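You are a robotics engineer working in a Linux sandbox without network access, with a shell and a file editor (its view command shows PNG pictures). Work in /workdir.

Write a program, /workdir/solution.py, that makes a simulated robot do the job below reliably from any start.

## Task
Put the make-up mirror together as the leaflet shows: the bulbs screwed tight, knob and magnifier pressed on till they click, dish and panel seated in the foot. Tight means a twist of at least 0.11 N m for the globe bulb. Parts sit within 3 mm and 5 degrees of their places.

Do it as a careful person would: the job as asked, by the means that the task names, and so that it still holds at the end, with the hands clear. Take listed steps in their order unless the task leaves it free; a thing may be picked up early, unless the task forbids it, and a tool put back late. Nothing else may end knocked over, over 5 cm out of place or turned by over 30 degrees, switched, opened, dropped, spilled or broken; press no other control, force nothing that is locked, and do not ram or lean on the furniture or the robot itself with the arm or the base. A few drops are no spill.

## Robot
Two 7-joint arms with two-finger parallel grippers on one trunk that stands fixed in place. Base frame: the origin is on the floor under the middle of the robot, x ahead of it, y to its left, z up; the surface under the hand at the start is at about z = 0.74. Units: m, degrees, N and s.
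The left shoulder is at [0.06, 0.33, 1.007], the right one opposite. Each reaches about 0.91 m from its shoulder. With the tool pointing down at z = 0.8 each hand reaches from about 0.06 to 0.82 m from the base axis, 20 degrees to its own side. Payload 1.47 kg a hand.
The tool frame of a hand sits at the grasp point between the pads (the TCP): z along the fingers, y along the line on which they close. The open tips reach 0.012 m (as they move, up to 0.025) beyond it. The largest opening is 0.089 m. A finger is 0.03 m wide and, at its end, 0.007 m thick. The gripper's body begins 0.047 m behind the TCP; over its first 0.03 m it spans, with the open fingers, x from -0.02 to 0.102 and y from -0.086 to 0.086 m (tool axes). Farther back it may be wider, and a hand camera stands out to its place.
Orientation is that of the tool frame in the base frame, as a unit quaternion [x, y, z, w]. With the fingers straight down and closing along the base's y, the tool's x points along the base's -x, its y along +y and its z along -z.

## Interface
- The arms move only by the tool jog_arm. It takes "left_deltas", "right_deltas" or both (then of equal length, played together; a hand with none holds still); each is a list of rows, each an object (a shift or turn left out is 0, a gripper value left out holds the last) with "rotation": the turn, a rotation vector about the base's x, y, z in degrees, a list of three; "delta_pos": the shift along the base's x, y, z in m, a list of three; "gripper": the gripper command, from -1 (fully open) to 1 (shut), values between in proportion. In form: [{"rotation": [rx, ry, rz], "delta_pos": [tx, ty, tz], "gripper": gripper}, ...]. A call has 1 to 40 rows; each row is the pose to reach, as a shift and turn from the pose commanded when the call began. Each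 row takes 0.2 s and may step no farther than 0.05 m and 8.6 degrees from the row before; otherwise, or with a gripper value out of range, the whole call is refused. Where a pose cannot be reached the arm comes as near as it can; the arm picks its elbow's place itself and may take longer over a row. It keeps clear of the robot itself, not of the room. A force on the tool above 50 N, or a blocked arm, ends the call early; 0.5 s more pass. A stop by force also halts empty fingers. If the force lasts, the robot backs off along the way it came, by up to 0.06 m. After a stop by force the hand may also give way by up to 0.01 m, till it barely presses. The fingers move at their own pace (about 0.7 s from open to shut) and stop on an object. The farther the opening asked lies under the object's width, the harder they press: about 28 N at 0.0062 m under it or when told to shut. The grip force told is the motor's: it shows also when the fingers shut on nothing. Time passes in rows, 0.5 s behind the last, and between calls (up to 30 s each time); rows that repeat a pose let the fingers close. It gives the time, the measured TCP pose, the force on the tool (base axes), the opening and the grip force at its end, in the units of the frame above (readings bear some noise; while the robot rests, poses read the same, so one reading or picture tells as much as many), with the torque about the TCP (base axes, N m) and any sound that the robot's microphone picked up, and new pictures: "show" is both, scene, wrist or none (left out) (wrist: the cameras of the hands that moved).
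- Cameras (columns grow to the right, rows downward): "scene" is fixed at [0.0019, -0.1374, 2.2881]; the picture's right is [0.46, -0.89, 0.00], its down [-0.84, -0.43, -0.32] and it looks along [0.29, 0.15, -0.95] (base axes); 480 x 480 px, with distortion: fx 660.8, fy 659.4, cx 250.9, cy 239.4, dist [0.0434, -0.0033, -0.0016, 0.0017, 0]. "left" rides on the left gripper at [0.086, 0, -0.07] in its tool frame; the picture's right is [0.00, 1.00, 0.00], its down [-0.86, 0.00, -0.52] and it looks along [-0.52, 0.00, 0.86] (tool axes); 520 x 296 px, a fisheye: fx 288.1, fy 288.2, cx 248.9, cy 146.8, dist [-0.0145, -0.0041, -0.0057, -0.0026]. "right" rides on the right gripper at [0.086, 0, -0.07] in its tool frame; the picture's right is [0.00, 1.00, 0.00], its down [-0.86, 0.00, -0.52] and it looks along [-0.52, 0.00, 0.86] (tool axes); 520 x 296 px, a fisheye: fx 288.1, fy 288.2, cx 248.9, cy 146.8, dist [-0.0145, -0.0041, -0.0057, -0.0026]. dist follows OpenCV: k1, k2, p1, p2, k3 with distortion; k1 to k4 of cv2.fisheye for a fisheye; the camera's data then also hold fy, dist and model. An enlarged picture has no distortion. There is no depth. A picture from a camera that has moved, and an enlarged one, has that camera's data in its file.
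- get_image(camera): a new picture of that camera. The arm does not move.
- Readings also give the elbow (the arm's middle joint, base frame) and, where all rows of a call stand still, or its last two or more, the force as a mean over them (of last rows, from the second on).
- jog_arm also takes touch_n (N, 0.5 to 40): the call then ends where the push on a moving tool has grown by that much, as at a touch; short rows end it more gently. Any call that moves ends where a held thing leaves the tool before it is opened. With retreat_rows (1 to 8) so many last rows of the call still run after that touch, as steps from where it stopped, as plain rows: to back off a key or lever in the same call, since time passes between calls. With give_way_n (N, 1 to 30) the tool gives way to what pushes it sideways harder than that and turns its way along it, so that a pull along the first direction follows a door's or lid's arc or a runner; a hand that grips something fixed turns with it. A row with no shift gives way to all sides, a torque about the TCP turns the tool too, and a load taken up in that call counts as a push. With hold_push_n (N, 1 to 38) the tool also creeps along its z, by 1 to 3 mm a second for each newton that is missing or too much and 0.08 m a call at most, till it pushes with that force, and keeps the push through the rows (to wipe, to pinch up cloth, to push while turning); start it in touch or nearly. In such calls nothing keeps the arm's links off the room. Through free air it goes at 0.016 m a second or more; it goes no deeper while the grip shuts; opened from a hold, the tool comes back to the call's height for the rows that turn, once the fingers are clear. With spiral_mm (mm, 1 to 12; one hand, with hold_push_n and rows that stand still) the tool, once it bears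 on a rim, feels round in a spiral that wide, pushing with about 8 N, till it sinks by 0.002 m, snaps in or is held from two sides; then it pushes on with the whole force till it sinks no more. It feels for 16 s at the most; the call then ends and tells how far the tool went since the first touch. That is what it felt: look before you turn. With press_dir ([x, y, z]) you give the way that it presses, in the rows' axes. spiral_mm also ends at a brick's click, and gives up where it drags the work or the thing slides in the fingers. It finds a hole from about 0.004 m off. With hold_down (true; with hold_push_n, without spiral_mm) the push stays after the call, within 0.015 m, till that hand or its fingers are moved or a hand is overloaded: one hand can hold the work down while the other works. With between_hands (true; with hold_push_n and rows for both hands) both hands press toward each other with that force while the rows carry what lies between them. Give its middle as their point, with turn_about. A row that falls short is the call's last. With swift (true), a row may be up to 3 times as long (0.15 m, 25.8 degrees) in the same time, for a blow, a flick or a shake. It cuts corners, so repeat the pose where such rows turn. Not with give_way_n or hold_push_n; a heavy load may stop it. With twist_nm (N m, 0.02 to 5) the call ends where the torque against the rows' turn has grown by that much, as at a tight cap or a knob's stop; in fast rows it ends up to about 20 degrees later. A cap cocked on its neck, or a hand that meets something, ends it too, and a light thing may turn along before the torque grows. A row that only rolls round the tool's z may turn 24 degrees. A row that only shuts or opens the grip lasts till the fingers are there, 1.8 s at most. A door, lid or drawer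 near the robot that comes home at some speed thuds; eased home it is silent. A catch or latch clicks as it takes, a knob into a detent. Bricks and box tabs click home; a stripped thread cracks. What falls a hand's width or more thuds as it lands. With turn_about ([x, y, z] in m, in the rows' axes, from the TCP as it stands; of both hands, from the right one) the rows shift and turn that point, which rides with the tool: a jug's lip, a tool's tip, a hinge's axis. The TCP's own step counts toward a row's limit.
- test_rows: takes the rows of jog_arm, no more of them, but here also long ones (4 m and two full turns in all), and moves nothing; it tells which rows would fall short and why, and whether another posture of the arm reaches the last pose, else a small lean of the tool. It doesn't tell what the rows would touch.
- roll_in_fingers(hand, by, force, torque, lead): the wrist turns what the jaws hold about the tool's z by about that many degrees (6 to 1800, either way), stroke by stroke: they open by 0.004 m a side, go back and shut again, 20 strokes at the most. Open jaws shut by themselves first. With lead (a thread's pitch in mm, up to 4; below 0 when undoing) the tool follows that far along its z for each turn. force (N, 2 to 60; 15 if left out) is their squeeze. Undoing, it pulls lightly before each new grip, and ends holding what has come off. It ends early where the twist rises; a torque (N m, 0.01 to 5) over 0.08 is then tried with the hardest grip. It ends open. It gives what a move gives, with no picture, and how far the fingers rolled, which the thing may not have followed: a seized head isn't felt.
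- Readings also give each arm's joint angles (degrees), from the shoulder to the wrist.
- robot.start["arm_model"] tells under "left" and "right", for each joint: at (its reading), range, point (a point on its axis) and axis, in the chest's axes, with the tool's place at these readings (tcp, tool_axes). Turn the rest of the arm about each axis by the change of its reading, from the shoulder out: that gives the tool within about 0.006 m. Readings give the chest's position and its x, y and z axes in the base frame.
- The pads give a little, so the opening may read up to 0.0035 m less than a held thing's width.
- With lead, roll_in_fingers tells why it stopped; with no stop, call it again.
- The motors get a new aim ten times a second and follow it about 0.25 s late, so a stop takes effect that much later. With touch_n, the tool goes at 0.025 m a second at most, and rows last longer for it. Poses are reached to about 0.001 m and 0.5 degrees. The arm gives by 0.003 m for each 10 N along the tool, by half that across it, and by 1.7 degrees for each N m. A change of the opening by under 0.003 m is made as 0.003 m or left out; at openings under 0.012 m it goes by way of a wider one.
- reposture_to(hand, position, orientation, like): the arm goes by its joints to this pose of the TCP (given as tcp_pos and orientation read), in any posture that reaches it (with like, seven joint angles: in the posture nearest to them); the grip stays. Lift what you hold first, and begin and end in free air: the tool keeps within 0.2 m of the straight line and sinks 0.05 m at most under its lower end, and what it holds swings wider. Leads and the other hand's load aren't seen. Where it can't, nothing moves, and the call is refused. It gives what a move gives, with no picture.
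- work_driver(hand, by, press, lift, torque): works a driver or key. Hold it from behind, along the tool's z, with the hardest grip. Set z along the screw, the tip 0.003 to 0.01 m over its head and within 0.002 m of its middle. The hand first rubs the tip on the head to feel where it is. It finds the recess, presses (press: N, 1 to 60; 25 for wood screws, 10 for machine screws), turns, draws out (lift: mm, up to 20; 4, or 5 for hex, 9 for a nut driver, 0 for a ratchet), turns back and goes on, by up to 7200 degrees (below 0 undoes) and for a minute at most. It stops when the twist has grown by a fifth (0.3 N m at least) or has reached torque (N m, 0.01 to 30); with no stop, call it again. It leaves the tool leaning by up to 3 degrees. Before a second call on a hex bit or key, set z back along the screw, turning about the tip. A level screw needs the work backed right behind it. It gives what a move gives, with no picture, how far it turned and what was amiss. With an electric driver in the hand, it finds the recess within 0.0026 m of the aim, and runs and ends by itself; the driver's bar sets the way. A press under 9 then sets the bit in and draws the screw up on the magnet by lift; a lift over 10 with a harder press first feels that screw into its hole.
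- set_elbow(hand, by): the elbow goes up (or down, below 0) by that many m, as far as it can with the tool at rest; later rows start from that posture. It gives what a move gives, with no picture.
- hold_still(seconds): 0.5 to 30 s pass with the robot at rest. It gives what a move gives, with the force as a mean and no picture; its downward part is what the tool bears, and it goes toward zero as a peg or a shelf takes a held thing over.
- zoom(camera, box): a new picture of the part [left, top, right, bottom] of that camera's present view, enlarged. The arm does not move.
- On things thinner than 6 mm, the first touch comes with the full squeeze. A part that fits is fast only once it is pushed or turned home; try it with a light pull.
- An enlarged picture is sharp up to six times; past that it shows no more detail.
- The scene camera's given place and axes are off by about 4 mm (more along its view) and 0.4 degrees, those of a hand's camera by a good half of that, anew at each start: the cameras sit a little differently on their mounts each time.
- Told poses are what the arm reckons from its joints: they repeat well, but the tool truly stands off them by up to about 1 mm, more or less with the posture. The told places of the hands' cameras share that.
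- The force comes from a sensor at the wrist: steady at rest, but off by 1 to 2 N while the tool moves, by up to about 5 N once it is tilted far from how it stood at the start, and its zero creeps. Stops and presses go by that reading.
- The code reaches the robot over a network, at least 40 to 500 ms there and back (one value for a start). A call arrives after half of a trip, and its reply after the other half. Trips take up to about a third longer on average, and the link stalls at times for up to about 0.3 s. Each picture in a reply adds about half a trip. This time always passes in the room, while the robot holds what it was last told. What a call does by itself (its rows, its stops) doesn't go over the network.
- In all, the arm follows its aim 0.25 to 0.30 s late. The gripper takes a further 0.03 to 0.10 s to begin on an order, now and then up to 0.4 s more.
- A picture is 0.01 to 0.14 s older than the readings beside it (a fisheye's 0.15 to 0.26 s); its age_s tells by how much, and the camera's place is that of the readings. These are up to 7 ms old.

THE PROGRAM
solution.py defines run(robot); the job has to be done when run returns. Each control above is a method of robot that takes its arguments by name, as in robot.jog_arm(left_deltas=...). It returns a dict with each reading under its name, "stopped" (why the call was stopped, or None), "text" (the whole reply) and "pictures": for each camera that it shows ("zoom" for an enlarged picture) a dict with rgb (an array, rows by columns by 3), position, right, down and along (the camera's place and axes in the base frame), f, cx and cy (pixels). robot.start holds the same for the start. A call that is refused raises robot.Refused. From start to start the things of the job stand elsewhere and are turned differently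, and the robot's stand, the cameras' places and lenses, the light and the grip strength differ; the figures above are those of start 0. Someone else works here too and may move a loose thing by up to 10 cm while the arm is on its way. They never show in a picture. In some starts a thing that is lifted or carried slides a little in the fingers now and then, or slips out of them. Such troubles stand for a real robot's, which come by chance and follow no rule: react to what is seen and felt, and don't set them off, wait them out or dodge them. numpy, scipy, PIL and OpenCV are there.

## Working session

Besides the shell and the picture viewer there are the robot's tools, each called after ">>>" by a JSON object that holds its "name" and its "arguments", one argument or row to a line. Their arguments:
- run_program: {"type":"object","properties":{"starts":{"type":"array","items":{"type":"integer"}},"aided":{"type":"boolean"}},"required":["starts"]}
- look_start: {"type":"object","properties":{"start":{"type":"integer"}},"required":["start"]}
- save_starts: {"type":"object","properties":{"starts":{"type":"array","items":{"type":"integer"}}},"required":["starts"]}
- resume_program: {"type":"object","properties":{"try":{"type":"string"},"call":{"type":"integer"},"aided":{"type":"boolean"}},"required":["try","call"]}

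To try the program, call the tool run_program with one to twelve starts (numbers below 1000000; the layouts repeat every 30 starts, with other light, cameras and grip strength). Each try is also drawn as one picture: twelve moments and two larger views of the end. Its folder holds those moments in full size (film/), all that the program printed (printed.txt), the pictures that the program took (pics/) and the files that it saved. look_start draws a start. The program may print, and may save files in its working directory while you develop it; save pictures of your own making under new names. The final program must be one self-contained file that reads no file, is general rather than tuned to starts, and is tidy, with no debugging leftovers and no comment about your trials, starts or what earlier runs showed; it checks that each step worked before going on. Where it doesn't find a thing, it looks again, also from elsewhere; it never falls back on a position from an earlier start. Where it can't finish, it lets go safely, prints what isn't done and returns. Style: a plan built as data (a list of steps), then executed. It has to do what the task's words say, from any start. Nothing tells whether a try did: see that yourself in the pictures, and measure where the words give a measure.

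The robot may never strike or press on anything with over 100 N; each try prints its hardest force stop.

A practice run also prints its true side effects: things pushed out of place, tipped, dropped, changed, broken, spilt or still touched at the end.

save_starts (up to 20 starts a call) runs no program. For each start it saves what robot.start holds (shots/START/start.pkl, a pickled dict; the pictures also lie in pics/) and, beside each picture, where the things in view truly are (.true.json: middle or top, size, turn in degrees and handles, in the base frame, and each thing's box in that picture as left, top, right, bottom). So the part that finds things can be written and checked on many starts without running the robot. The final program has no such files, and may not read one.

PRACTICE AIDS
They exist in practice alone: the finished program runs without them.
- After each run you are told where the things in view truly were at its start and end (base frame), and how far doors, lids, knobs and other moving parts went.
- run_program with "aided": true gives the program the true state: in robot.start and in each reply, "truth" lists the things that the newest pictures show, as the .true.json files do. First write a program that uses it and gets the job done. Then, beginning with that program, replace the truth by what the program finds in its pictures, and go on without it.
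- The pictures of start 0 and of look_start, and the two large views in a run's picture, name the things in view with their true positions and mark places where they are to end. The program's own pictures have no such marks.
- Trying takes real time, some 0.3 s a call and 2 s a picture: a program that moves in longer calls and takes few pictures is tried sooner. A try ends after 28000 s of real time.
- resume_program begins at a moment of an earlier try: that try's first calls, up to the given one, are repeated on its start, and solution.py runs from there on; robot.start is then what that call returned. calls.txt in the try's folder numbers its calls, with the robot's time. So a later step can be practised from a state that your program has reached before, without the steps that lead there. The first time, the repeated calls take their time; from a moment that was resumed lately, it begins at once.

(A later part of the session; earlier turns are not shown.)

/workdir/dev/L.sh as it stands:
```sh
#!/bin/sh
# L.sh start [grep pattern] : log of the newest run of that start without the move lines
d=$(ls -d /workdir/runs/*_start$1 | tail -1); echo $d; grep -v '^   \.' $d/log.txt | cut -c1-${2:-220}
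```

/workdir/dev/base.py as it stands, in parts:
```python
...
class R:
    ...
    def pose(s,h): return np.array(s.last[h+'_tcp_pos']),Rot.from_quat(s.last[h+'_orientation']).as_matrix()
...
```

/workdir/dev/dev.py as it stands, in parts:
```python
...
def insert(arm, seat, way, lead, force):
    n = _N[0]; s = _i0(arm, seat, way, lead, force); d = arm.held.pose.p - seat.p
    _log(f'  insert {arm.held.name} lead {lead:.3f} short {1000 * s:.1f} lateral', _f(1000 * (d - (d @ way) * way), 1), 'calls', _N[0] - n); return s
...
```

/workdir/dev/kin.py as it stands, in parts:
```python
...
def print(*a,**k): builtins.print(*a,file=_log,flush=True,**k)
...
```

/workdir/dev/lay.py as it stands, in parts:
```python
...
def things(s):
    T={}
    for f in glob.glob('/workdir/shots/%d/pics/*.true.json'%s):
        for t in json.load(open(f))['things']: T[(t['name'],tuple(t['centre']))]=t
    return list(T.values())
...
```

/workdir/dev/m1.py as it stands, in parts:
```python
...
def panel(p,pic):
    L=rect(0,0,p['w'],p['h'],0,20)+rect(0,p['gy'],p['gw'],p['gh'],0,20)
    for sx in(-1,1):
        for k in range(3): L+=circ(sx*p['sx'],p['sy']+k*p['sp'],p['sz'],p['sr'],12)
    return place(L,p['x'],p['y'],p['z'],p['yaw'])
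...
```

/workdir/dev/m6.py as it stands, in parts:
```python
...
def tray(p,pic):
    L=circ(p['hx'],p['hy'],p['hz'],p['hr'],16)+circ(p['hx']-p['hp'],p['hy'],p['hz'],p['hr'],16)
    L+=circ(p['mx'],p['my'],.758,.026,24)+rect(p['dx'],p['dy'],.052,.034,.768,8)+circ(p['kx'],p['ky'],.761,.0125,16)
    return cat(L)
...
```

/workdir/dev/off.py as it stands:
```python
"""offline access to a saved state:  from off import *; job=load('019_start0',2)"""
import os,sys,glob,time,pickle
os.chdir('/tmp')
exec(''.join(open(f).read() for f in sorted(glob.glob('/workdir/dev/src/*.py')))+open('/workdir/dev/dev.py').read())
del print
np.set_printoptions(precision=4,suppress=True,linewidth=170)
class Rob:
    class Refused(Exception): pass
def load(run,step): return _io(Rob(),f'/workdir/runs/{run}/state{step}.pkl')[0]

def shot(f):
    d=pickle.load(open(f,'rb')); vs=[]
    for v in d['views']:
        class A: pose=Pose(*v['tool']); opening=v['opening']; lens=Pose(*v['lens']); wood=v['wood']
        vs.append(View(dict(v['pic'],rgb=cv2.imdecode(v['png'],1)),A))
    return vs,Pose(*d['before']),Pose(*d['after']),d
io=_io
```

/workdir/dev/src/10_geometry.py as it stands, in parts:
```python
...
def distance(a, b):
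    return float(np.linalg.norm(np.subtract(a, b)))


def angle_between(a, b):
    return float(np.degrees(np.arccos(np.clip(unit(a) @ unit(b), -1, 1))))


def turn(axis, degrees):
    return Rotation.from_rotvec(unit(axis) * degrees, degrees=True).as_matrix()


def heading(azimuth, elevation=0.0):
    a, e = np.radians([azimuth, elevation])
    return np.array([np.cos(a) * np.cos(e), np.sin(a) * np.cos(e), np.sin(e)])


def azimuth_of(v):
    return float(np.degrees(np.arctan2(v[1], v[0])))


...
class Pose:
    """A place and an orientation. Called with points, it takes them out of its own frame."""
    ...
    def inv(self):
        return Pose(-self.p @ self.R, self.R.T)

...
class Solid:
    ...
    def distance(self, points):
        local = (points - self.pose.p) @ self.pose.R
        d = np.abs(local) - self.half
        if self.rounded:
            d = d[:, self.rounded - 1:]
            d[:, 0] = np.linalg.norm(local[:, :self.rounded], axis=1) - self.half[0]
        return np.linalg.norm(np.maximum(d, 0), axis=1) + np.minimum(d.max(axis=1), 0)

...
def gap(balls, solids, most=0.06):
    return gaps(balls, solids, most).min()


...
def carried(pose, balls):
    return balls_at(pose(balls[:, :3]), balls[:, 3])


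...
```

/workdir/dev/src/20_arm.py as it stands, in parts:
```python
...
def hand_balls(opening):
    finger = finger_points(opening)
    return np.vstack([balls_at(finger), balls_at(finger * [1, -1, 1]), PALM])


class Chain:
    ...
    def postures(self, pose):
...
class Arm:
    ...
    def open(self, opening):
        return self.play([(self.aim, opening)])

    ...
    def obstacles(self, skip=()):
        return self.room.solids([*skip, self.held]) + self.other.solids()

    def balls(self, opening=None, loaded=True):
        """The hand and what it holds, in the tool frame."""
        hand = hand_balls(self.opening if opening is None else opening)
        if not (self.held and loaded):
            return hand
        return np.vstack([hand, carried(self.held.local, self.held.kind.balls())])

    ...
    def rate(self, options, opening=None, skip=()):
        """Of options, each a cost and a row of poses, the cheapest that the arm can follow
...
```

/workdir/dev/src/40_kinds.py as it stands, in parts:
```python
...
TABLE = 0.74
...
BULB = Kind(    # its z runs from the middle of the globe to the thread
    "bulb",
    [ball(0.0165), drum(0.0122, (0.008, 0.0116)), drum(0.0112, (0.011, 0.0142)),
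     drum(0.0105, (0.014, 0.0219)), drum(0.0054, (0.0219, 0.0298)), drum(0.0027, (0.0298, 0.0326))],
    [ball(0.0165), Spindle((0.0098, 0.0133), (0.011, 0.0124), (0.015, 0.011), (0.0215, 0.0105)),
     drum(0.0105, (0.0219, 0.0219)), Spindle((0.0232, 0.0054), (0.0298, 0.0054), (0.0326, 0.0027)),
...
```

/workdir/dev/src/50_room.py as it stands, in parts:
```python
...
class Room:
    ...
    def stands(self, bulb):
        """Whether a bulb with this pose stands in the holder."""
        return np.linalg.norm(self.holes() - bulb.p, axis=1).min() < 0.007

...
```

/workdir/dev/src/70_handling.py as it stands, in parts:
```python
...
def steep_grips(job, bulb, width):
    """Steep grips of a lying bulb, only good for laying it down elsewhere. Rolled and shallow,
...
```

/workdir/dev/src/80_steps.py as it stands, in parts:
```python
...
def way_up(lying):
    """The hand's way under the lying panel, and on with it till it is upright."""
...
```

```bash
cd /workdir/dev; ./L.sh 23 | sed -n '/step 11 /,$p' | head -40; ./L.sh 25 | sed -n '/step 5 /,$p' | head -8; cat > /tmp/t2.py <<'EOF'
import sys; sys.path.insert(0,'/workdir/dev')
from off import *
for run in ('035_start25','035_start28'):
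    job=load(run,5); room=job.room; arm=job.left; panel=room.panel
    print(run,'panel',panel.pose.p,azimuth_of(panel.pose.x),'shoulder',arm.chain.points[0], np.degrees(arm.chain.low), np.degrees(arm.chain.high))
    poses=way_up(panel.pose)
    solids=arm.obstacles([panel,room.foam])
    for p in poses:
        q=arm.chain.postures(p)
        print(p.p,p.z,len(q),gap(carried(p,hand_balls(0.054)),solids))
        if len(q): print(np.round(np.degrees(q[:6])))
EOF
python3 /tmp/t2.py
```

```text
== step 11 screw in bulb 5 at call 514 894s real 1839
  rate aim_camera 96 options cost 0.8 0.2s [0.67 -0.62 -0.41] [0.24 -0.34 0.91]
  look  #519 magnifier [0.5896 -0.1982 0.7540] d [-1.6 2.0 -0.0] rot [0.00 -0.00 1.00] m [0.81 0.81] seen [1.00]
  look  #520 bulb [0.5104 -0.2508 0.7565] d [-0.5 -0.1 0.0] rot [0.52 0.68 0.51] m [0.51 0.42 0.38 0.42 0.40 0.84] seen [1.00]
  rate take 0 options cost inf 0.1s
  rate take 0 options cost inf 0.1s
  rate aim_camera 96 options cost 0.1 0.2s [0.67 -0.62 -0.41] [0.23 -0.35 0.91]
  look  #524 magnifier [0.5895 -0.1982 0.7540] d [-0.2 0.1 0.0] rot [0.00 -0.00 1.00] m [0.81 0.81] seen [1.00]
  look  #525 bulb [0.5103 -0.2508 0.7565] d [-0.1 0.0 -0.0] rot [0.52 0.68 0.51] m [0.51 0.68 0.49 0.47 0.38 0.84] seen [1.00]
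  rate take 480 options cost 6.5 0.4s [-0.21 0.16 -0.97] [-0.61 -0.79 -0.00]
  look  #531 bulb [0.5109 -0.2515 0.7551] d [0.6 -0.7 -1.4] rot [0.53 0.68 0.51] m [0.43 0.55 0.52 0.33 0.41 0.86] seen [1.00]
  measure  #539 bulb [0.5241 -0.2612 0.8199] d [-0.6 0.1 0.1] rot [0.54 0.71 0.45] m [0.83 0.85 0.87 0.86 0.32 0.87] seen [0.96]
  rate lay_down 385 options cost inf 0.1s
!! screw in bulb 5: the right hand has no room
  measure  #541 bulb [0.5240 -0.2613 0.8203] d [0.2 0.1 -0.3] rot [0.55 0.73 0.41] m [0.84 0.84 0.86 0.85 0.32 0.86] seen [0.95]
  rate stand_up 144 options cost inf 0.1s
  measure  #542 bulb [0.5240 -0.2613 0.8204] d [0.0 0.0 -0.0] rot [0.55 0.73 0.40] m [0.82 0.84 0.84 0.83 0.39 0.83] seen [0.95]
  rate lay_down 385 options cost inf 0.1s
!! screw in bulb 5: the right hand has no room
  measure  #544 bulb [0.5240 -0.2613 0.8204] d [-0.0 0.0 0.0] rot [0.55 0.73 0.41] m [0.84 0.84 0.84 0.83 0.36 0.82] seen [0.95]
  rate stand_up 144 options cost inf 0.1s
  measure  #545 bulb [0.5240 -0.2613 0.8203] d [-0.0 -0.0 0.0] rot [0.55 0.73 0.41] m [0.84 0.84 0.86 0.86 0.35 0.85] seen [0.95]
  rate lay_down 385 options cost inf 0.1s
!! screw in bulb 5: the right hand has no room
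  measure  #547 bulb [0.5240 -0.2613 0.8204] d [0.0 -0.0 -0.0] rot [0.55 0.73 0.41] m [0.84 0.84 0.85 0.85 0.32 0.84] seen [0.95]
  rate stand_up 144 options cost inf 0.1s
  measure  #548 bulb [0.5240 -0.2614 0.8204] d [-0.0 -0.0 0.0] rot [0.55 0.73 0.41] m [0.85 0.85 0.86 0.86 0.35 0.87] seen [0.95]
  rate lay_down 385 options cost inf 0.1s
!! screw in bulb 5: the right hand has no room
  measure  #550 bulb [0.5240 -0.2614 0.8204] d [0.0 0.0 -0.0] rot [0.55 0.73 0.41] m [0.86 0.85 0.86 0.86 0.38 0.87] seen [0.95]
  rate stand_up 144 options cost inf 0.1s
  measure  #551 bulb [0.5240 -0.2614 0.8204] d [0.0 0.0 -0.0] rot [0.55 0.73 0.41] m [0.83 0.82 0.85 0.84 0.32 0.84] seen [0.95]
  rate lay_down 385 options cost inf 0.1s
!! screw in bulb 5: the right hand has no room
  measure  #553 bulb [0.5240 -0.2613 0.8203] d [-0.1 0.0 0.1] rot [0.55 0.73 0.41] m [0.85 0.86 0.86 0.85 0.34 0.86] seen [0.95]
  rate stand_up 144 options cost inf 0.1s
  measure  #554 bulb [0.5240 -0.2613 0.8204] d [-0.0 0.0 -0.0] rot [0.55 0.73 0.41] m [0.83 0.83 0.85 0.83 0.36 0.86] seen [0.95]
  rate lay_down 385 options cost inf 0.1s
!! screw in bulb 5: the right hand has no room
  measure  #556 bulb [0.5240 -0.2613 0.8204] d [0.0 -0.0 -0.0] rot [0.55 0.73 0.40] m [0.85 0.85 0.85 0.84 0.36 0.85] seen [0.95]
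== step 5 seat the panel at call 134 200s real 261
  look  #138 panel [0.5185 0.4012 0.7880] d [-0.2 -0.3 -0.0] rot [-0.0 -0.0 -0.1] m [0.92 0.92] seen [0.91]
  rate lift_panel 1 options cost inf 0.0s
!! seat the panel: the left hand has no room
  look  #143 panel [0.5184 0.4016 0.7880] d [-0.1 0.3 0.0] rot [-0.0 0.0 0.0] m [0.95 0.95] seen [0.90]
  rate lift_panel 1 options cost inf 0.0s
!! seat the panel: the left hand has no room
  look  #148 panel [0.5182 0.4018 0.7880] d [-0.2 0.2 -0.0] rot [0.0 0.0 0.0] m [0.92 0.92] seen [0.97]
035_start25 panel [0.5187 0.4015 0.788 ] -99.42821009633111 shoulder [0.06   0.3301 1.0071] [-175. -116. -175.   25. -175.  -95. -175.] [175. 118. 175. 181. 175. 178. 175.]
[0.5813 0.5345 0.8939] [-0.1342 -0.8081 -0.5736] 9 0.06
[[-62.  71.  60.  52.  -7. 106. -25.]
 [-57.  65.  45.  52.   5. 106. -31.]
 [-51.  61.  30.  52.  16. 107. -36.]
 [-44.  59.  15.  51.  27. 109. -41.]
 [-38.  59.   0.  50.  37. 113. -45.]
 [-31.  60. -15.  49.  48. 117. -49.]]
[0.5786 0.5183 0.8125] [-0.1342 -0.8081 -0.5736] 9 0.03186958213820079
[[-65.  76.  60.  61. -12.  96. -27.]
 [-59.  69.  45.  61.   2.  95. -34.]
 [-52.  64.  30.  61.  14.  97. -41.]
 [-44.  61.  15.  60.  25.  99. -46.]
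 [-36.  61.   0.  59.  36. 103. -51.]
 [-28.  62. -15.  58.  47. 107. -55.]]
[0.5719 0.4779 0.7838] [-0.1342 -0.8081 -0.5736] 9 0.0031907603207019797
[[-68.  75.  60.  74. -12.  86. -26.]
 [-61.  66.  45.  74.   3.  86. -35.]
 [-52.  60.  30.  74.  16.  87. -43.]
 [-42.  57.  15.  73.  27.  90. -49.]
 [-33.  56.   0.  72.  37.  94. -54.]
 [-24.  57. -15.  71.  48. 100. -59.]]
[0.5746 0.4941 0.849 ] [-0.1638 -0.9865  0.    ] 0 0.033874999902954284
[0.5746 0.4941 1.019 ] [-0.1638 -0.9865  0.    ] 9 0.06
[[-55.  72.  45.  41.  37. 125. -16.]
 [-59.  77.  60.  43.  26. 122. -11.]
 [-50.  70.  30.  40.  49. 129. -19.]
 [-46.  68.  15.  39.  60. 133. -22.]
 [-41.  68.   0.  38.  72. 138. -24.]
 [-32.  70. -30.  37.  98. 147. -25.]]
[0.5746 0.4941 1.019 ] [-0.1638 -0.9865  0.    ] 9 0.06
[[-55.  72.  45.  41.  37. 125. -61.]
 [-59.  77.  60.  43.  26. 122. -56.]
 [-50.  70.  30.  40.  49. 129. -64.]
 [-46.  68.  15.  39.  60. 133. -67.]
 [-41.  68.   0.  38.  72. 138. -69.]
 [-32.  70. -30.  37.  98. 147. -70.]]
[0.5746 0.4941 1.019 ] [-0.1638 -0.9865  0.    ] 9 0.06
[[ -55.   72.   45.   41.   37.  125. -106.]
 [ -59.   77.   60.   43.   26.  122. -101.]
 [ -50.   70.   30.   40.   49.  129. -109.]
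 [ -46.   68.   15.   39.   60.  133. -112.]
 [ -41.   68.    0.   38.   72.  138. -114.]
 [ -32.   70.  -30.   37.   98.  147. -115.]]
035_start28 panel [0.4667 0.4238 0.788 ] -109.97974682046481 shoulder [0.0599 0.3299 1.0071] [-175. -116. -175.   25. -175.  -95. -175.] [175. 118. 175. 181. 175. 178. 175.]
[0.5526 0.5431 0.8939] [-0.2799 -0.7699 -0.5736] 9 0.06
[[-57.  74.  60.  42. -12. 118. -32.]
 [-53.  69.  45.  42.  -1. 118. -38.]
 [-48.  66.  30.  42.  10. 118. -43.]
 [-37.  64.   0.  40.  31. 122. -52.]
 [-43.  64.  15.  41.  21. 120. -48.]
 [-32.  65. -15.  39.  42. 126. -55.]]
[0.547  0.5277 0.8125] [-0.2799 -0.7699 -0.5736] 9 0.031869582083096315
[[-62.  77.  60.  55. -16. 107. -34.]
 [-57.  71.  45.  56.  -4. 105. -41.]
 [-51.  66.  30.  56.   8. 105. -47.]
 [-43.  63.  15.  55.  19. 107. -53.]
 [-36.  63.   0.  54.  29. 110. -58.]
 [-29.  64. -15.  53.  40. 114. -63.]]
[0.533  0.4892 0.7838] [-0.2799 -0.7699 -0.5736] 9 0.003190760265875503
[[-68.  75.  60.  72. -16.  96. -32.]
 [-61.  66.  45.  72.  -3.  94. -41.]
 [-52.  60.  30.  72.   9.  95. -49.]
 [-43.  57.  15.  72.  20.  97. -55.]
 [-33.  56.   0.  71.  30. 100. -61.]
 [-24.  58. -15.  70.  39. 105. -66.]]
[0.5386 0.5046 0.849 ] [-0.3417 -0.9398  0.    ] 0 0.0338749998476493
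[0.5386 0.5046 1.019 ] [-0.3417 -0.9398  0.    ] 0 0.06
[0.5386 0.5046 1.019 ] [-0.3417 -0.9398  0.    ] 0 0.06
[0.5386 0.5046 1.019 ] [-0.3417 -0.9398  0.    ] 0 0.06
```

```bash
cd /workdir/dev; cat > /tmp/t3.py <<'EOF'
import json,glob,numpy as np,pickle
for n in range(30):
    T={}
    for f in glob.glob(f'/workdir/shots/{n}/pics/*.true.json'):
        d=json.load(open(f))
        for t in (d if isinstance(d,list) else d.get('things',d)):
            T[(t['name'],tuple(t.get('middle',t.get('top'))))]=t
    if n==0: print(list(T.values())[0])
    s=pickle.load(open(f'/workdir/shots/{n}/start.pkl','rb'))
    o=[]
    for nm in ('tray','foot','panel','leaflet'):
        t=[v for (k,_),v in T.items() if nm in k]
        o.append(f"{nm} {t[0]['middle'][0]:.3f} {t[0]['middle'][1]:.3f} {[v for k,v in t[0].items() if 'turn' in k][0]:5.0f}" if t else f'{nm} -')
    print(n,' | '.join(o), np.round(s['right_tcp_pos'],2), np.round(s['chest position'],3))
EOF
python3 /tmp/t3.py; ls /workdir/runs/*/state1.pkl | sed 's/.*_start//; s/\/.*//' | sort -n | uniq | tr '\n' ' '
```

```text
0 1 2 3 4 5 6 7 8 9 10 11 12 13 14 15 16 17 18 19 23 25 28 Traceback (most recent call last):
  File "/tmp/t3.py", line 7, in <module>
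    T[(t['name'],tuple(t.get('middle',t.get('top'))))]=t
                 ~~~~~^^^^^^^^^^^^^^^^^^^^^^^^^^^^^^
TypeError: 'NoneType' object is not iterable
```

```bash
cd /workdir/dev; cat > /tmp/t4.py <<'EOF'
import sys; sys.path.insert(0,'/workdir/dev')
from off import *
runs={}
for f in sorted(glob.glob('/workdir/runs/0[3]*_start*/state1.pkl')): runs[int(f.split('start')[1].split('/')[0])]=f.split('/')[-2]
for n,r in sorted(runs.items()):
    job=load(r,1); room=job.room; T=room.tray.pose.inv()
    out=[]
    for t in room.things[4:]:
        if t.kind is BULB and room.stands(t.pose): continue
        p=T(t.pose.p)
        out.append(f"{t.name[:3]}({p[0]:.2f},{p[1]:.2f},{t.pose.p[2]-TABLE:.3f}"+(f",r{90-angle_between(t.pose.z,Z):.0f}" if t.kind is BULB else '')+')')
    print(n,f'wall {room.wall:.2f}',' '.join(out))
EOF
python3 /tmp/t4.py
```

```text
0 wall -0.50 kno(-0.08,-0.06,0.021) dis(-0.01,-0.06,0.028) mag(0.08,-0.07,0.018) bul(0.17,-0.01,0.016,r1) bul(0.07,-0.19,0.016,r1)
1 wall -0.50 kno(-0.08,-0.05,0.021) dis(0.09,-0.05,0.028) mag(0.01,-0.17,0.014) bul(-0.09,-0.08,0.020,r-29) bul(0.08,-0.14,0.016,r2) bul(0.02,-0.08,0.020,r2)
2 wall -0.50 kno(-0.08,-0.06,0.021) dis(0.16,0.01,0.024) mag(0.07,-0.06,0.018) bul(-0.02,-0.05,0.020,r1) bul(-0.03,-0.17,0.016,r-2)
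3 wall -0.50 kno(-0.08,-0.06,0.021) dis(0.11,-0.13,0.024) mag(-0.02,-0.17,0.014) bul(0.08,-0.03,0.020,r1) bul(-0.03,-0.06,0.020,r2) bul(0.14,-0.06,0.017,r1)
4 wall -0.50 kno(-0.08,-0.06,0.021) dis(0.13,-0.13,0.024) mag(0.07,-0.06,0.018) bul(-0.02,-0.20,0.017,r1) bul(-0.04,-0.05,0.020,r2) bul(0.17,0.05,0.016,r-20)
5 wall -0.58 kno(-0.08,-0.06,0.021) dis(0.15,0.03,0.024) mag(0.06,-0.19,0.014) bul(-0.03,-0.02,0.020,r-9) bul(0.00,-0.15,0.016,r-18) bul(-0.08,-0.16,0.016,r-28)
6 wall -0.53 kno(-0.08,-0.06,0.021) dis(0.06,-0.05,0.028) mag(0.15,-0.08,0.014) bul(-0.05,-0.15,0.017,r-9) bul(-0.02,-0.07,0.020,r0)
7 wall -0.50 kno(-0.08,-0.06,0.021) dis(0.02,-0.05,0.028) mag(-0.05,-0.18,0.014) bul(0.04,-0.16,0.016,r2) bul(0.09,-0.05,0.021,r1)
8 wall -0.51 kno(-0.08,-0.06,0.021) dis(-0.01,-0.06,0.028) mag(0.15,-0.01,0.014) bul(0.09,-0.15,0.016,r2)
9 wall -0.53 kno(-0.08,-0.06,0.021) dis(0.02,-0.19,0.024) mag(0.01,-0.05,0.018) bul(0.01,-0.14,0.016,r-17) bul(0.11,-0.15,0.016,r2) bul(0.15,-0.07,0.016,r1)
10 wall -0.53 kno(-0.08,-0.06,0.021) dis(0.01,-0.06,0.028) mag(0.07,-0.17,0.014) bul(0.14,0.01,0.017,r1) bul(0.07,-0.04,0.020,r-17)
11 wall -0.50 kno(-0.08,-0.06,0.021) dis(0.10,-0.15,0.024) mag(0.14,-0.02,0.014) bul(-0.02,-0.06,0.020,r1) bul(0.04,-0.15,0.016,r-20)
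12 wall -0.51 kno(-0.08,-0.06,0.021) dis(-0.04,-0.18,0.024) mag(0.04,-0.16,0.014) bul(0.15,-0.05,0.016,r0) bul(0.06,-0.05,0.020,r1)
13 wall -0.51 kno(-0.08,-0.06,0.021) dis(0.06,-0.20,0.024) mag(0.15,0.02,0.014) bul(-0.06,-0.16,0.016,r-18) bul(-0.00,-0.05,0.020,r1)
14 wall -0.51 kno(-0.08,-0.06,0.021) dis(-0.01,-0.06,0.028) mag(0.07,-0.06,0.018) bul(-0.05,-0.18,0.016,r-13) bul(0.10,0.01,0.036,r-89) bul(0.05,-0.17,0.017,r2)
15 wall -0.50 kno(-0.08,-0.06,0.021) dis(-0.01,-0.06,0.028) mag(0.08,-0.04,0.018) bul(-0.02,-0.20,0.016,r1) bul(-0.07,-0.02,0.020,r3)
16 wall -0.54 kno(-0.08,-0.06,0.021) dis(-0.07,-0.14,0.024) mag(0.07,-0.06,0.018) bul(0.01,-0.07,0.020,r0) bul(-0.00,-0.14,0.016,r3) bul(0.14,-0.00,0.016,r8)
17 wall -0.51 kno(-0.07,-0.06,0.021) dis(0.16,0.05,0.024) mag(0.04,-0.05,0.018) bul(-0.05,-0.15,0.016,r0)
18 wall -0.53 kno(-0.08,-0.06,0.021) dis(0.06,-0.18,0.024) mag(0.15,0.01,0.014) bul(0.06,-0.02,0.020,r2) bul(-0.03,-0.16,0.016,r4) bul(0.15,-0.14,0.016,r2)
19 wall -0.53 kno(-0.08,-0.06,0.021) dis(-0.01,-0.06,0.028) mag(-0.01,-0.13,0.014) bul(0.09,-0.15,0.016,r1) bul(0.05,-0.05,0.020,r2)
23 wall -0.51 kno(-0.08,-0.05,0.021) dis(0.01,-0.05,0.028) mag(0.14,-0.08,0.014) bul(0.06,-0.13,0.016,r5) bul(-0.03,-0.14,0.016,r2)
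25 wall -0.50 kno(-0.08,-0.06,0.021) dis(0.15,0.01,0.024) mag(-0.01,-0.13,0.014) bul(-0.01,-0.06,0.020,r1) bul(0.16,-0.14,0.016,r1) bul(0.06,-0.04,0.020,r2)
28 wall -0.50 kno(-0.08,-0.05,0.021) dis(0.02,-0.20,0.024) mag(0.06,-0.07,0.018) bul(0.10,0.02,0.021,r5) bul(0.14,-0.10,0.016,r-20)
```

```bash
cd /workdir/dev; cat shots/0/pics/000_scene.true.json 2>/dev/null | head -c 600; head -c 700 /workdir/shots/0/pics/000_scene.true.json; cat lay.py | head -20; ./L.sh 23 | grep -n "bulb \[0.5[01]" | head
```

```text
{"time_s": 0.0, "things": [{"name": "mirror foot", "centre": [0.395, 0.127, 0.762], "size": [0.2, 0.114, 0.044], "yaw": -104.0, "tilt": 0, "foot_top_z": [0.74, 0.784], "box": [185, 209, 278, 298]}, {"name": "mirror panel", "centre": [0.377, 0.424, 0.782], "size": [0.22, 0.268, 0.025], "yaw": -68.0, "tilt": 0, "foot_top_z": [0.77, 0.795], "box": [68, 149, 169, 257]}, {"name": "pink ring dish", "centre": [0.362, -0.177, 0.756], "size": [0.052, 0.034, 0.024], "yaw": 0.0, "tilt": 0, "foot_top_z": [0.744, 0.768], "box": [328, 308, 350, 334]}, {"name": "globe bulb", "centre": [0.312, -0.049, 0.771], "size": [0.033, 0.033, 0.049], "yaw": 90.0, "tilt": 0, "foot_top_z": [0.747, 0.796], "box": [274, 3import json,glob,pickle,numpy as np,cv2
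def things(s):
    T={}
    for f in glob.glob('/workdir/shots/%d/pics/*.true.json'%s):
        for t in json.load(open(f))['things']: T[(t['name'],tuple(t['centre']))]=t
    return list(T.values())
if __name__=='__main__':
  ims=[]
  for s in range(20):
    im=np.full((440,330,3),255,np.uint8); sc=380
    px=lambda p:(int((0.6-p[1])*sc*1.0*330/440),int((1.0-p[0])*sc*330/440))
    for t in things(s):
        c=t['centre'];w,h=t['size'][:2];a=np.radians(t['yaw']);R=np.array([[np.cos(a),-np.sin(a)],[np.sin(a),np.cos(a)]])
        if 'bulb' in t['name']:
            cv2.circle(im,px(c),4,(0,0,255) if t['tilt']>5 else (0,150,0),-1)
            continue
        P=np.array([[-w,-h],[w,-h],[w,h],[-w,h]])/2@R.T+c[:2]
        cv2.polylines(im,[np.array([px(p) for p in P])],True,(0,0,0),1)
        if 'foot' in t['name']: cv2.line(im,px(c),px(c[:2]+R@[0,-.07]),(255,0,0),2)
    cv2.circle(im,px((.06,.33)),16,(99,99,99),1);cv2.circle(im,px((.06,-.33)),16,(99,99,99),1)
7:  look  #24 bulb [0.5114 -0.2531 0.7565] d [-0.8 -0.2 -0.0] rot [0.75 0.65 0.09] m [0.68 0.38 0.35 0.36 0.69 0.73] seen [1.00]
33:  look  #99 bulb [0.5109 -0.2507 0.7565] d [-0.5 2.3 -0.0] rot [0.53 0.68 0.51] m [0.41 0.40 0.42 0.40 0.42 0.83] seen [1.00]
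59:  look  #184 bulb [0.5103 -0.0533 0.7795] d [-0.3 1.3 -0.0] rot [0.00 0.00 -1.00] m [0.86 0.86 0.86 0.86 0.86 0.86] seen [1.00]
60:  measure  #191 bulb [0.5109 -0.0540 0.8424] d [-0.7 -0.0 1.6] rot [0.02 0.00 -1.00] m [0.78 0.78 0.79 0.77 0.42 0.79] seen [0.82]
71:  measure  #274 bulb [0.5064 0.0535 0.9755] d [-0.9 0.3 0.8] rot [0.98 0.19 0.01] m [0.78 0.78 0.78 0.78 0.43 0.77] seen [0.88]
88:  measure  #446 bulb [0.5070 0.0538 0.8944] d [0.2 -0.5 0.2] rot [0.99 0.17 0.00] m [0.70 0.70 0.70 0.70 0.14 0.71] seen [0.84]
94:  look  #520 bulb [0.5104 -0.2508 0.7565] d [-0.5 -0.1 0.0] rot [0.52 0.68 0.51] m [0.51 0.42 0.38 0.42 0.40 0.84] seen [1.00]
99:  look  #525 bulb [0.5103 -0.2508 0.7565] d [-0.1 0.0 -0.0] rot [0.52 0.68 0.51] m [0.51 0.68 0.49 0.47 0.38 0.84] seen [1.00]
101:  look  #531 bulb [0.5109 -0.2515 0.7551] d [0.6 -0.7 -1.4] rot [0.53 0.68 0.51] m [0.43 0.55 0.52 0.33 0.41 0.86] seen [1.00]
```

```bash
cd /workdir/dev; cat > /tmp/t3.py <<'EOF'
import sys; sys.path.insert(0,'/workdir/dev')
from lay import *
for n in range(30):
    T=things(n); s=pickle.load(open(f'/workdir/shots/{n}/start.pkl','rb'))
    o=[]
    for nm in ('tray','foot','panel','leaflet'):
        t=[v for v in T if nm in v['name']]
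        o.append(f"{nm} {t[0]['centre'][0]:.3f} {t[0]['centre'][1]:.3f} {t[0]['yaw']:5.0f}" if t else f'{nm} -')
    print(n,' | '.join(o), np.round(s['right_tcp_pos'],2), [t['tilt'] for t in T if 'bulb' in t['name'] and t['tilt']>3])
EOF
python3 /tmp/t3.py; cat > /tmp/t5.py <<'EOF'
import sys; sys.path.insert(0,'/workdir/dev')
from off import *
job=load('035_start23',11); room=job.room; arm=job.right
b=min(room.bulbs,key=lambda b:distance(b.pose.p,[.51,-.25,.756]))
print(b.pose.p,b.pose.z)
_,poses,q=arm.rate(steep_grips(job,b,0.033),0.047,[b]); g=poses[-1]; print(g.z,g.x)
b.lay=b.pose; b.local=g.inv()@b.pose; b.carrier=arm; arm.held=b; arm.opening=.032
print(b.local.p,b.local.z)
for lower in range(0,70,5):
    R=turn(heading(azimuth_of(b.lay.z)+90),lower)@b.lay.R
    h=TABLE+0.001+(carried(Pose(R=R),BULB.balls())@[0,0,-1,1]).max()
    pl=Pose([.6,-.3,h],R); gr=pl@b.local.inv()
    print(lower,90-angle_between(pl.z,Z),h-TABLE,gap(carried(gr,hand_balls(.032)),room.solids()[:1]))
EOF
python3 /tmp/t5.py
```

```text
0 tray 0.374 -0.121   -90 | foot 0.395 0.127  -104 | panel 0.377 0.424   -68 | leaflet 0.730 0.202   -85 [ 0.44 -0.31  1.06] [90, 90]
1 tray 0.454 -0.129   -82 | foot 0.459 0.134    82 | panel 0.381 0.404   -76 | leaflet 0.791 0.174   -93 [ 0.37 -0.27  1.07] [90, 90, 71]
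2 tray 0.383 -0.110   -93 | foot 0.415 0.155   173 | panel 0.425 0.371   -92 | leaflet 0.715 0.177   -96 [ 0.41 -0.22  1.04] [90, 90]
3 tray 0.498 -0.125   -90 | foot 0.460 0.117  -131 | panel 0.535 0.366   -87 | leaflet 0.820 0.099   -98 [ 0.4  -0.23  1.08] [90, 90, 90]
4 tray 0.448 -0.125   -90 | foot 0.463 0.131   -73 | panel 0.424 0.408  -108 | leaflet 0.764 0.072   -80 [ 0.5  -0.36  1.01] [71, 90, 90]
5 tray 0.498 -0.225   -90 | foot 0.482 -0.005    20 | panel 0.502 0.262   -73 | leaflet 0.834 -0.016  -103 [ 0.43 -0.48  1.07] [90, 71, 71]
6 tray 0.448 -0.175   -90 | foot 0.464 0.086    30 | panel 0.432 0.344  -103 | leaflet 0.758 0.055   -83 [ 0.43 -0.31  1.02] [90, 90]
7 tray 0.541 -0.109   -86 | foot 0.612 0.186     2 | panel 0.508 0.398   -96 | leaflet - [ 0.38 -0.26  1.09] [90, 90]
8 tray 0.398 -0.125   -90 | foot 0.392 0.128  -132 | panel 0.425 0.430   -76 | leaflet 0.722 0.193   -83 [ 0.4  -0.23  1.08] [90]
9 tray 0.398 -0.175   -90 | foot 0.369 0.090   -85 | panel 0.367 0.348   -91 | leaflet 0.708 0.012   -83 [ 0.38 -0.34  1.1 ] [90, 90, 71]
10 tray 0.498 -0.175   -90 | foot 0.476 0.074   153 | panel 0.516 0.335   -87 | leaflet - [ 0.36 -0.29  1.09] [71, 90]
11 tray 0.498 -0.125   -90 | foot 0.489 0.150    24 | panel 0.442 0.394   -85 | leaflet - [ 0.44 -0.3   1.02] [90, 71]
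12 tray 0.536 -0.117   -89 | foot 0.549 0.160   159 | panel 0.528 0.420   -82 | leaflet - [ 0.34 -0.2   1.01] [90, 90]
13 tray 0.386 -0.112   -88 | foot 0.428 0.143   173 | panel 0.370 0.377   -77 | leaflet 0.711 0.129   -88 [ 0.39 -0.25  1.07] [90, 90]
14 tray 0.548 -0.125   -90 | foot 0.530 0.122   -46 | panel 0.561 0.361   -91 | leaflet - [ 0.39 -0.25  1.06] [90, 90]
15 tray 0.388 -0.114   -87 | foot 0.362 0.183     7 | panel 0.371 0.410   -87 | leaflet 0.697 0.173   -89 [ 0.42 -0.29  1.05] [90, 90]
16 tray 0.398 -0.175   -90 | foot 0.449 0.044    12 | panel 0.384 0.340   -98 | leaflet 0.745 0.048   -80 [ 0.49 -0.44  1.  ] [90, 97, 90]
17 tray 0.434 -0.139   -95 | foot 0.481 0.143    44 | panel 0.423 0.411   -85 | leaflet 0.779 0.065   -79 [ 0.41 -0.21  1.02] [90]
18 tray 0.542 -0.167   -91 | foot 0.543 0.098  -157 | panel 0.500 0.361   -83 | leaflet - [ 0.48 -0.36  1.01] [90, 90, 90]
19 tray 0.437 -0.164   -86 | foot 0.420 0.052    10 | panel 0.442 0.312   -86 | leaflet - [ 0.44 -0.3   1.02] [90, 90]
20 tray 0.436 -0.113   -84 | foot 0.463 0.176  -179 | panel 0.426 0.410   -81 | leaflet 0.783 0.154   -77 [ 0.4  -0.23  1.06] [90, 71, 90]
21 tray 0.398 -0.125   -90 | foot 0.442 0.113     2 | panel 0.362 0.419   -83 | leaflet 0.739 0.155   -75 [ 0.54 -0.35  1.  ] [90, 71, 71]
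22 tray 0.448 -0.125   -90 | foot 0.424 0.137    29 | panel 0.414 0.415   -74 | leaflet 0.758 0.170   -87 [ 0.39 -0.25  1.06] [90, 90]
23 tray 0.448 -0.125   -90 | foot 0.448 0.122     9 | panel 0.400 0.360   -80 | leaflet 0.755 0.103   -96 [ 0.4  -0.23  1.03] [90, 120]
24 tray 0.439 -0.135   -93 | foot 0.507 0.129   176 | panel 0.475 0.422   -85 | leaflet - [ 0.4  -0.22  1.05] [90, 71]
25 tray 0.478 -0.122   -90 | foot 0.537 0.123   155 | panel 0.504 0.404  -100 | leaflet 0.819 0.124   -77 [ 0.39 -0.25  1.09] [90, 90, 90]
26 tray 0.398 -0.125   -90 | foot 0.369 0.117    43 | panel 0.441 0.395   -95 | leaflet 0.744 0.110   -89 [ 0.38 -0.26  1.08] [90, 90, 90]
27 tray 0.413 -0.189   -84 | foot 0.445 0.095    -2 | panel 0.439 0.323   -73 | leaflet 0.780 0.145   -74 [ 0.44 -0.34  1.09] [71, 90, 71]
28 tray 0.448 -0.125   -90 | foot 0.409 0.135   132 | panel 0.454 0.430  -110 | leaflet - [ 0.39 -0.26  1.09] [71, 94]
29 tray 0.535 -0.126   -86 | foot 0.606 0.115   -97 | panel 0.500 0.378   -93 | leaflet - [ 0.45 -0.32  1.05] [98, 90, 71]
[ 0.5109 -0.2507  0.7565] [0.5339 0.6755 0.5085]
[-0.203   0.1605 -0.9659] [0.6201 0.7845 0.    ]
[-0.003  0.     0.021] [ 0.8611 -0.1316 -0.4912]
0 30.564024980421898 0.01749999999999996 0.007745467001853079
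5 25.56402498042189 0.01749999999999996 0.006170204704053384
10 20.56402498042189 0.01749999999999996 0.00468116898957327
15 15.564024980421891 0.01749999999999996 0.003289692319304316
20 10.564024980421891 0.01749999999999996 0.0020063646709038707
25 5.564024980421891 0.01749999999999996 0.0008409529426705031
30 0.5640249804218911 0.01749999999999996 -0.00019767337844889266
35 -4.435975019578109 0.01749999999999996 -0.0011016097190108542
40 -9.435975019578109 0.01749999999999996 -0.0018639765776521378
45 -14.435975019578109 0.01749999999999996 -0.0024789718822487705
50 -19.435975019578123 0.01818450292857432 -0.013783707697303506
55 -24.43597501957811 0.019614673787106796 -0.024404563969514716
60 -29.43597501957811 0.02090317573827194 -0.03500712005800253
65 -34.43597501957812 0.02228367201653203 -0.045267214596605966
```

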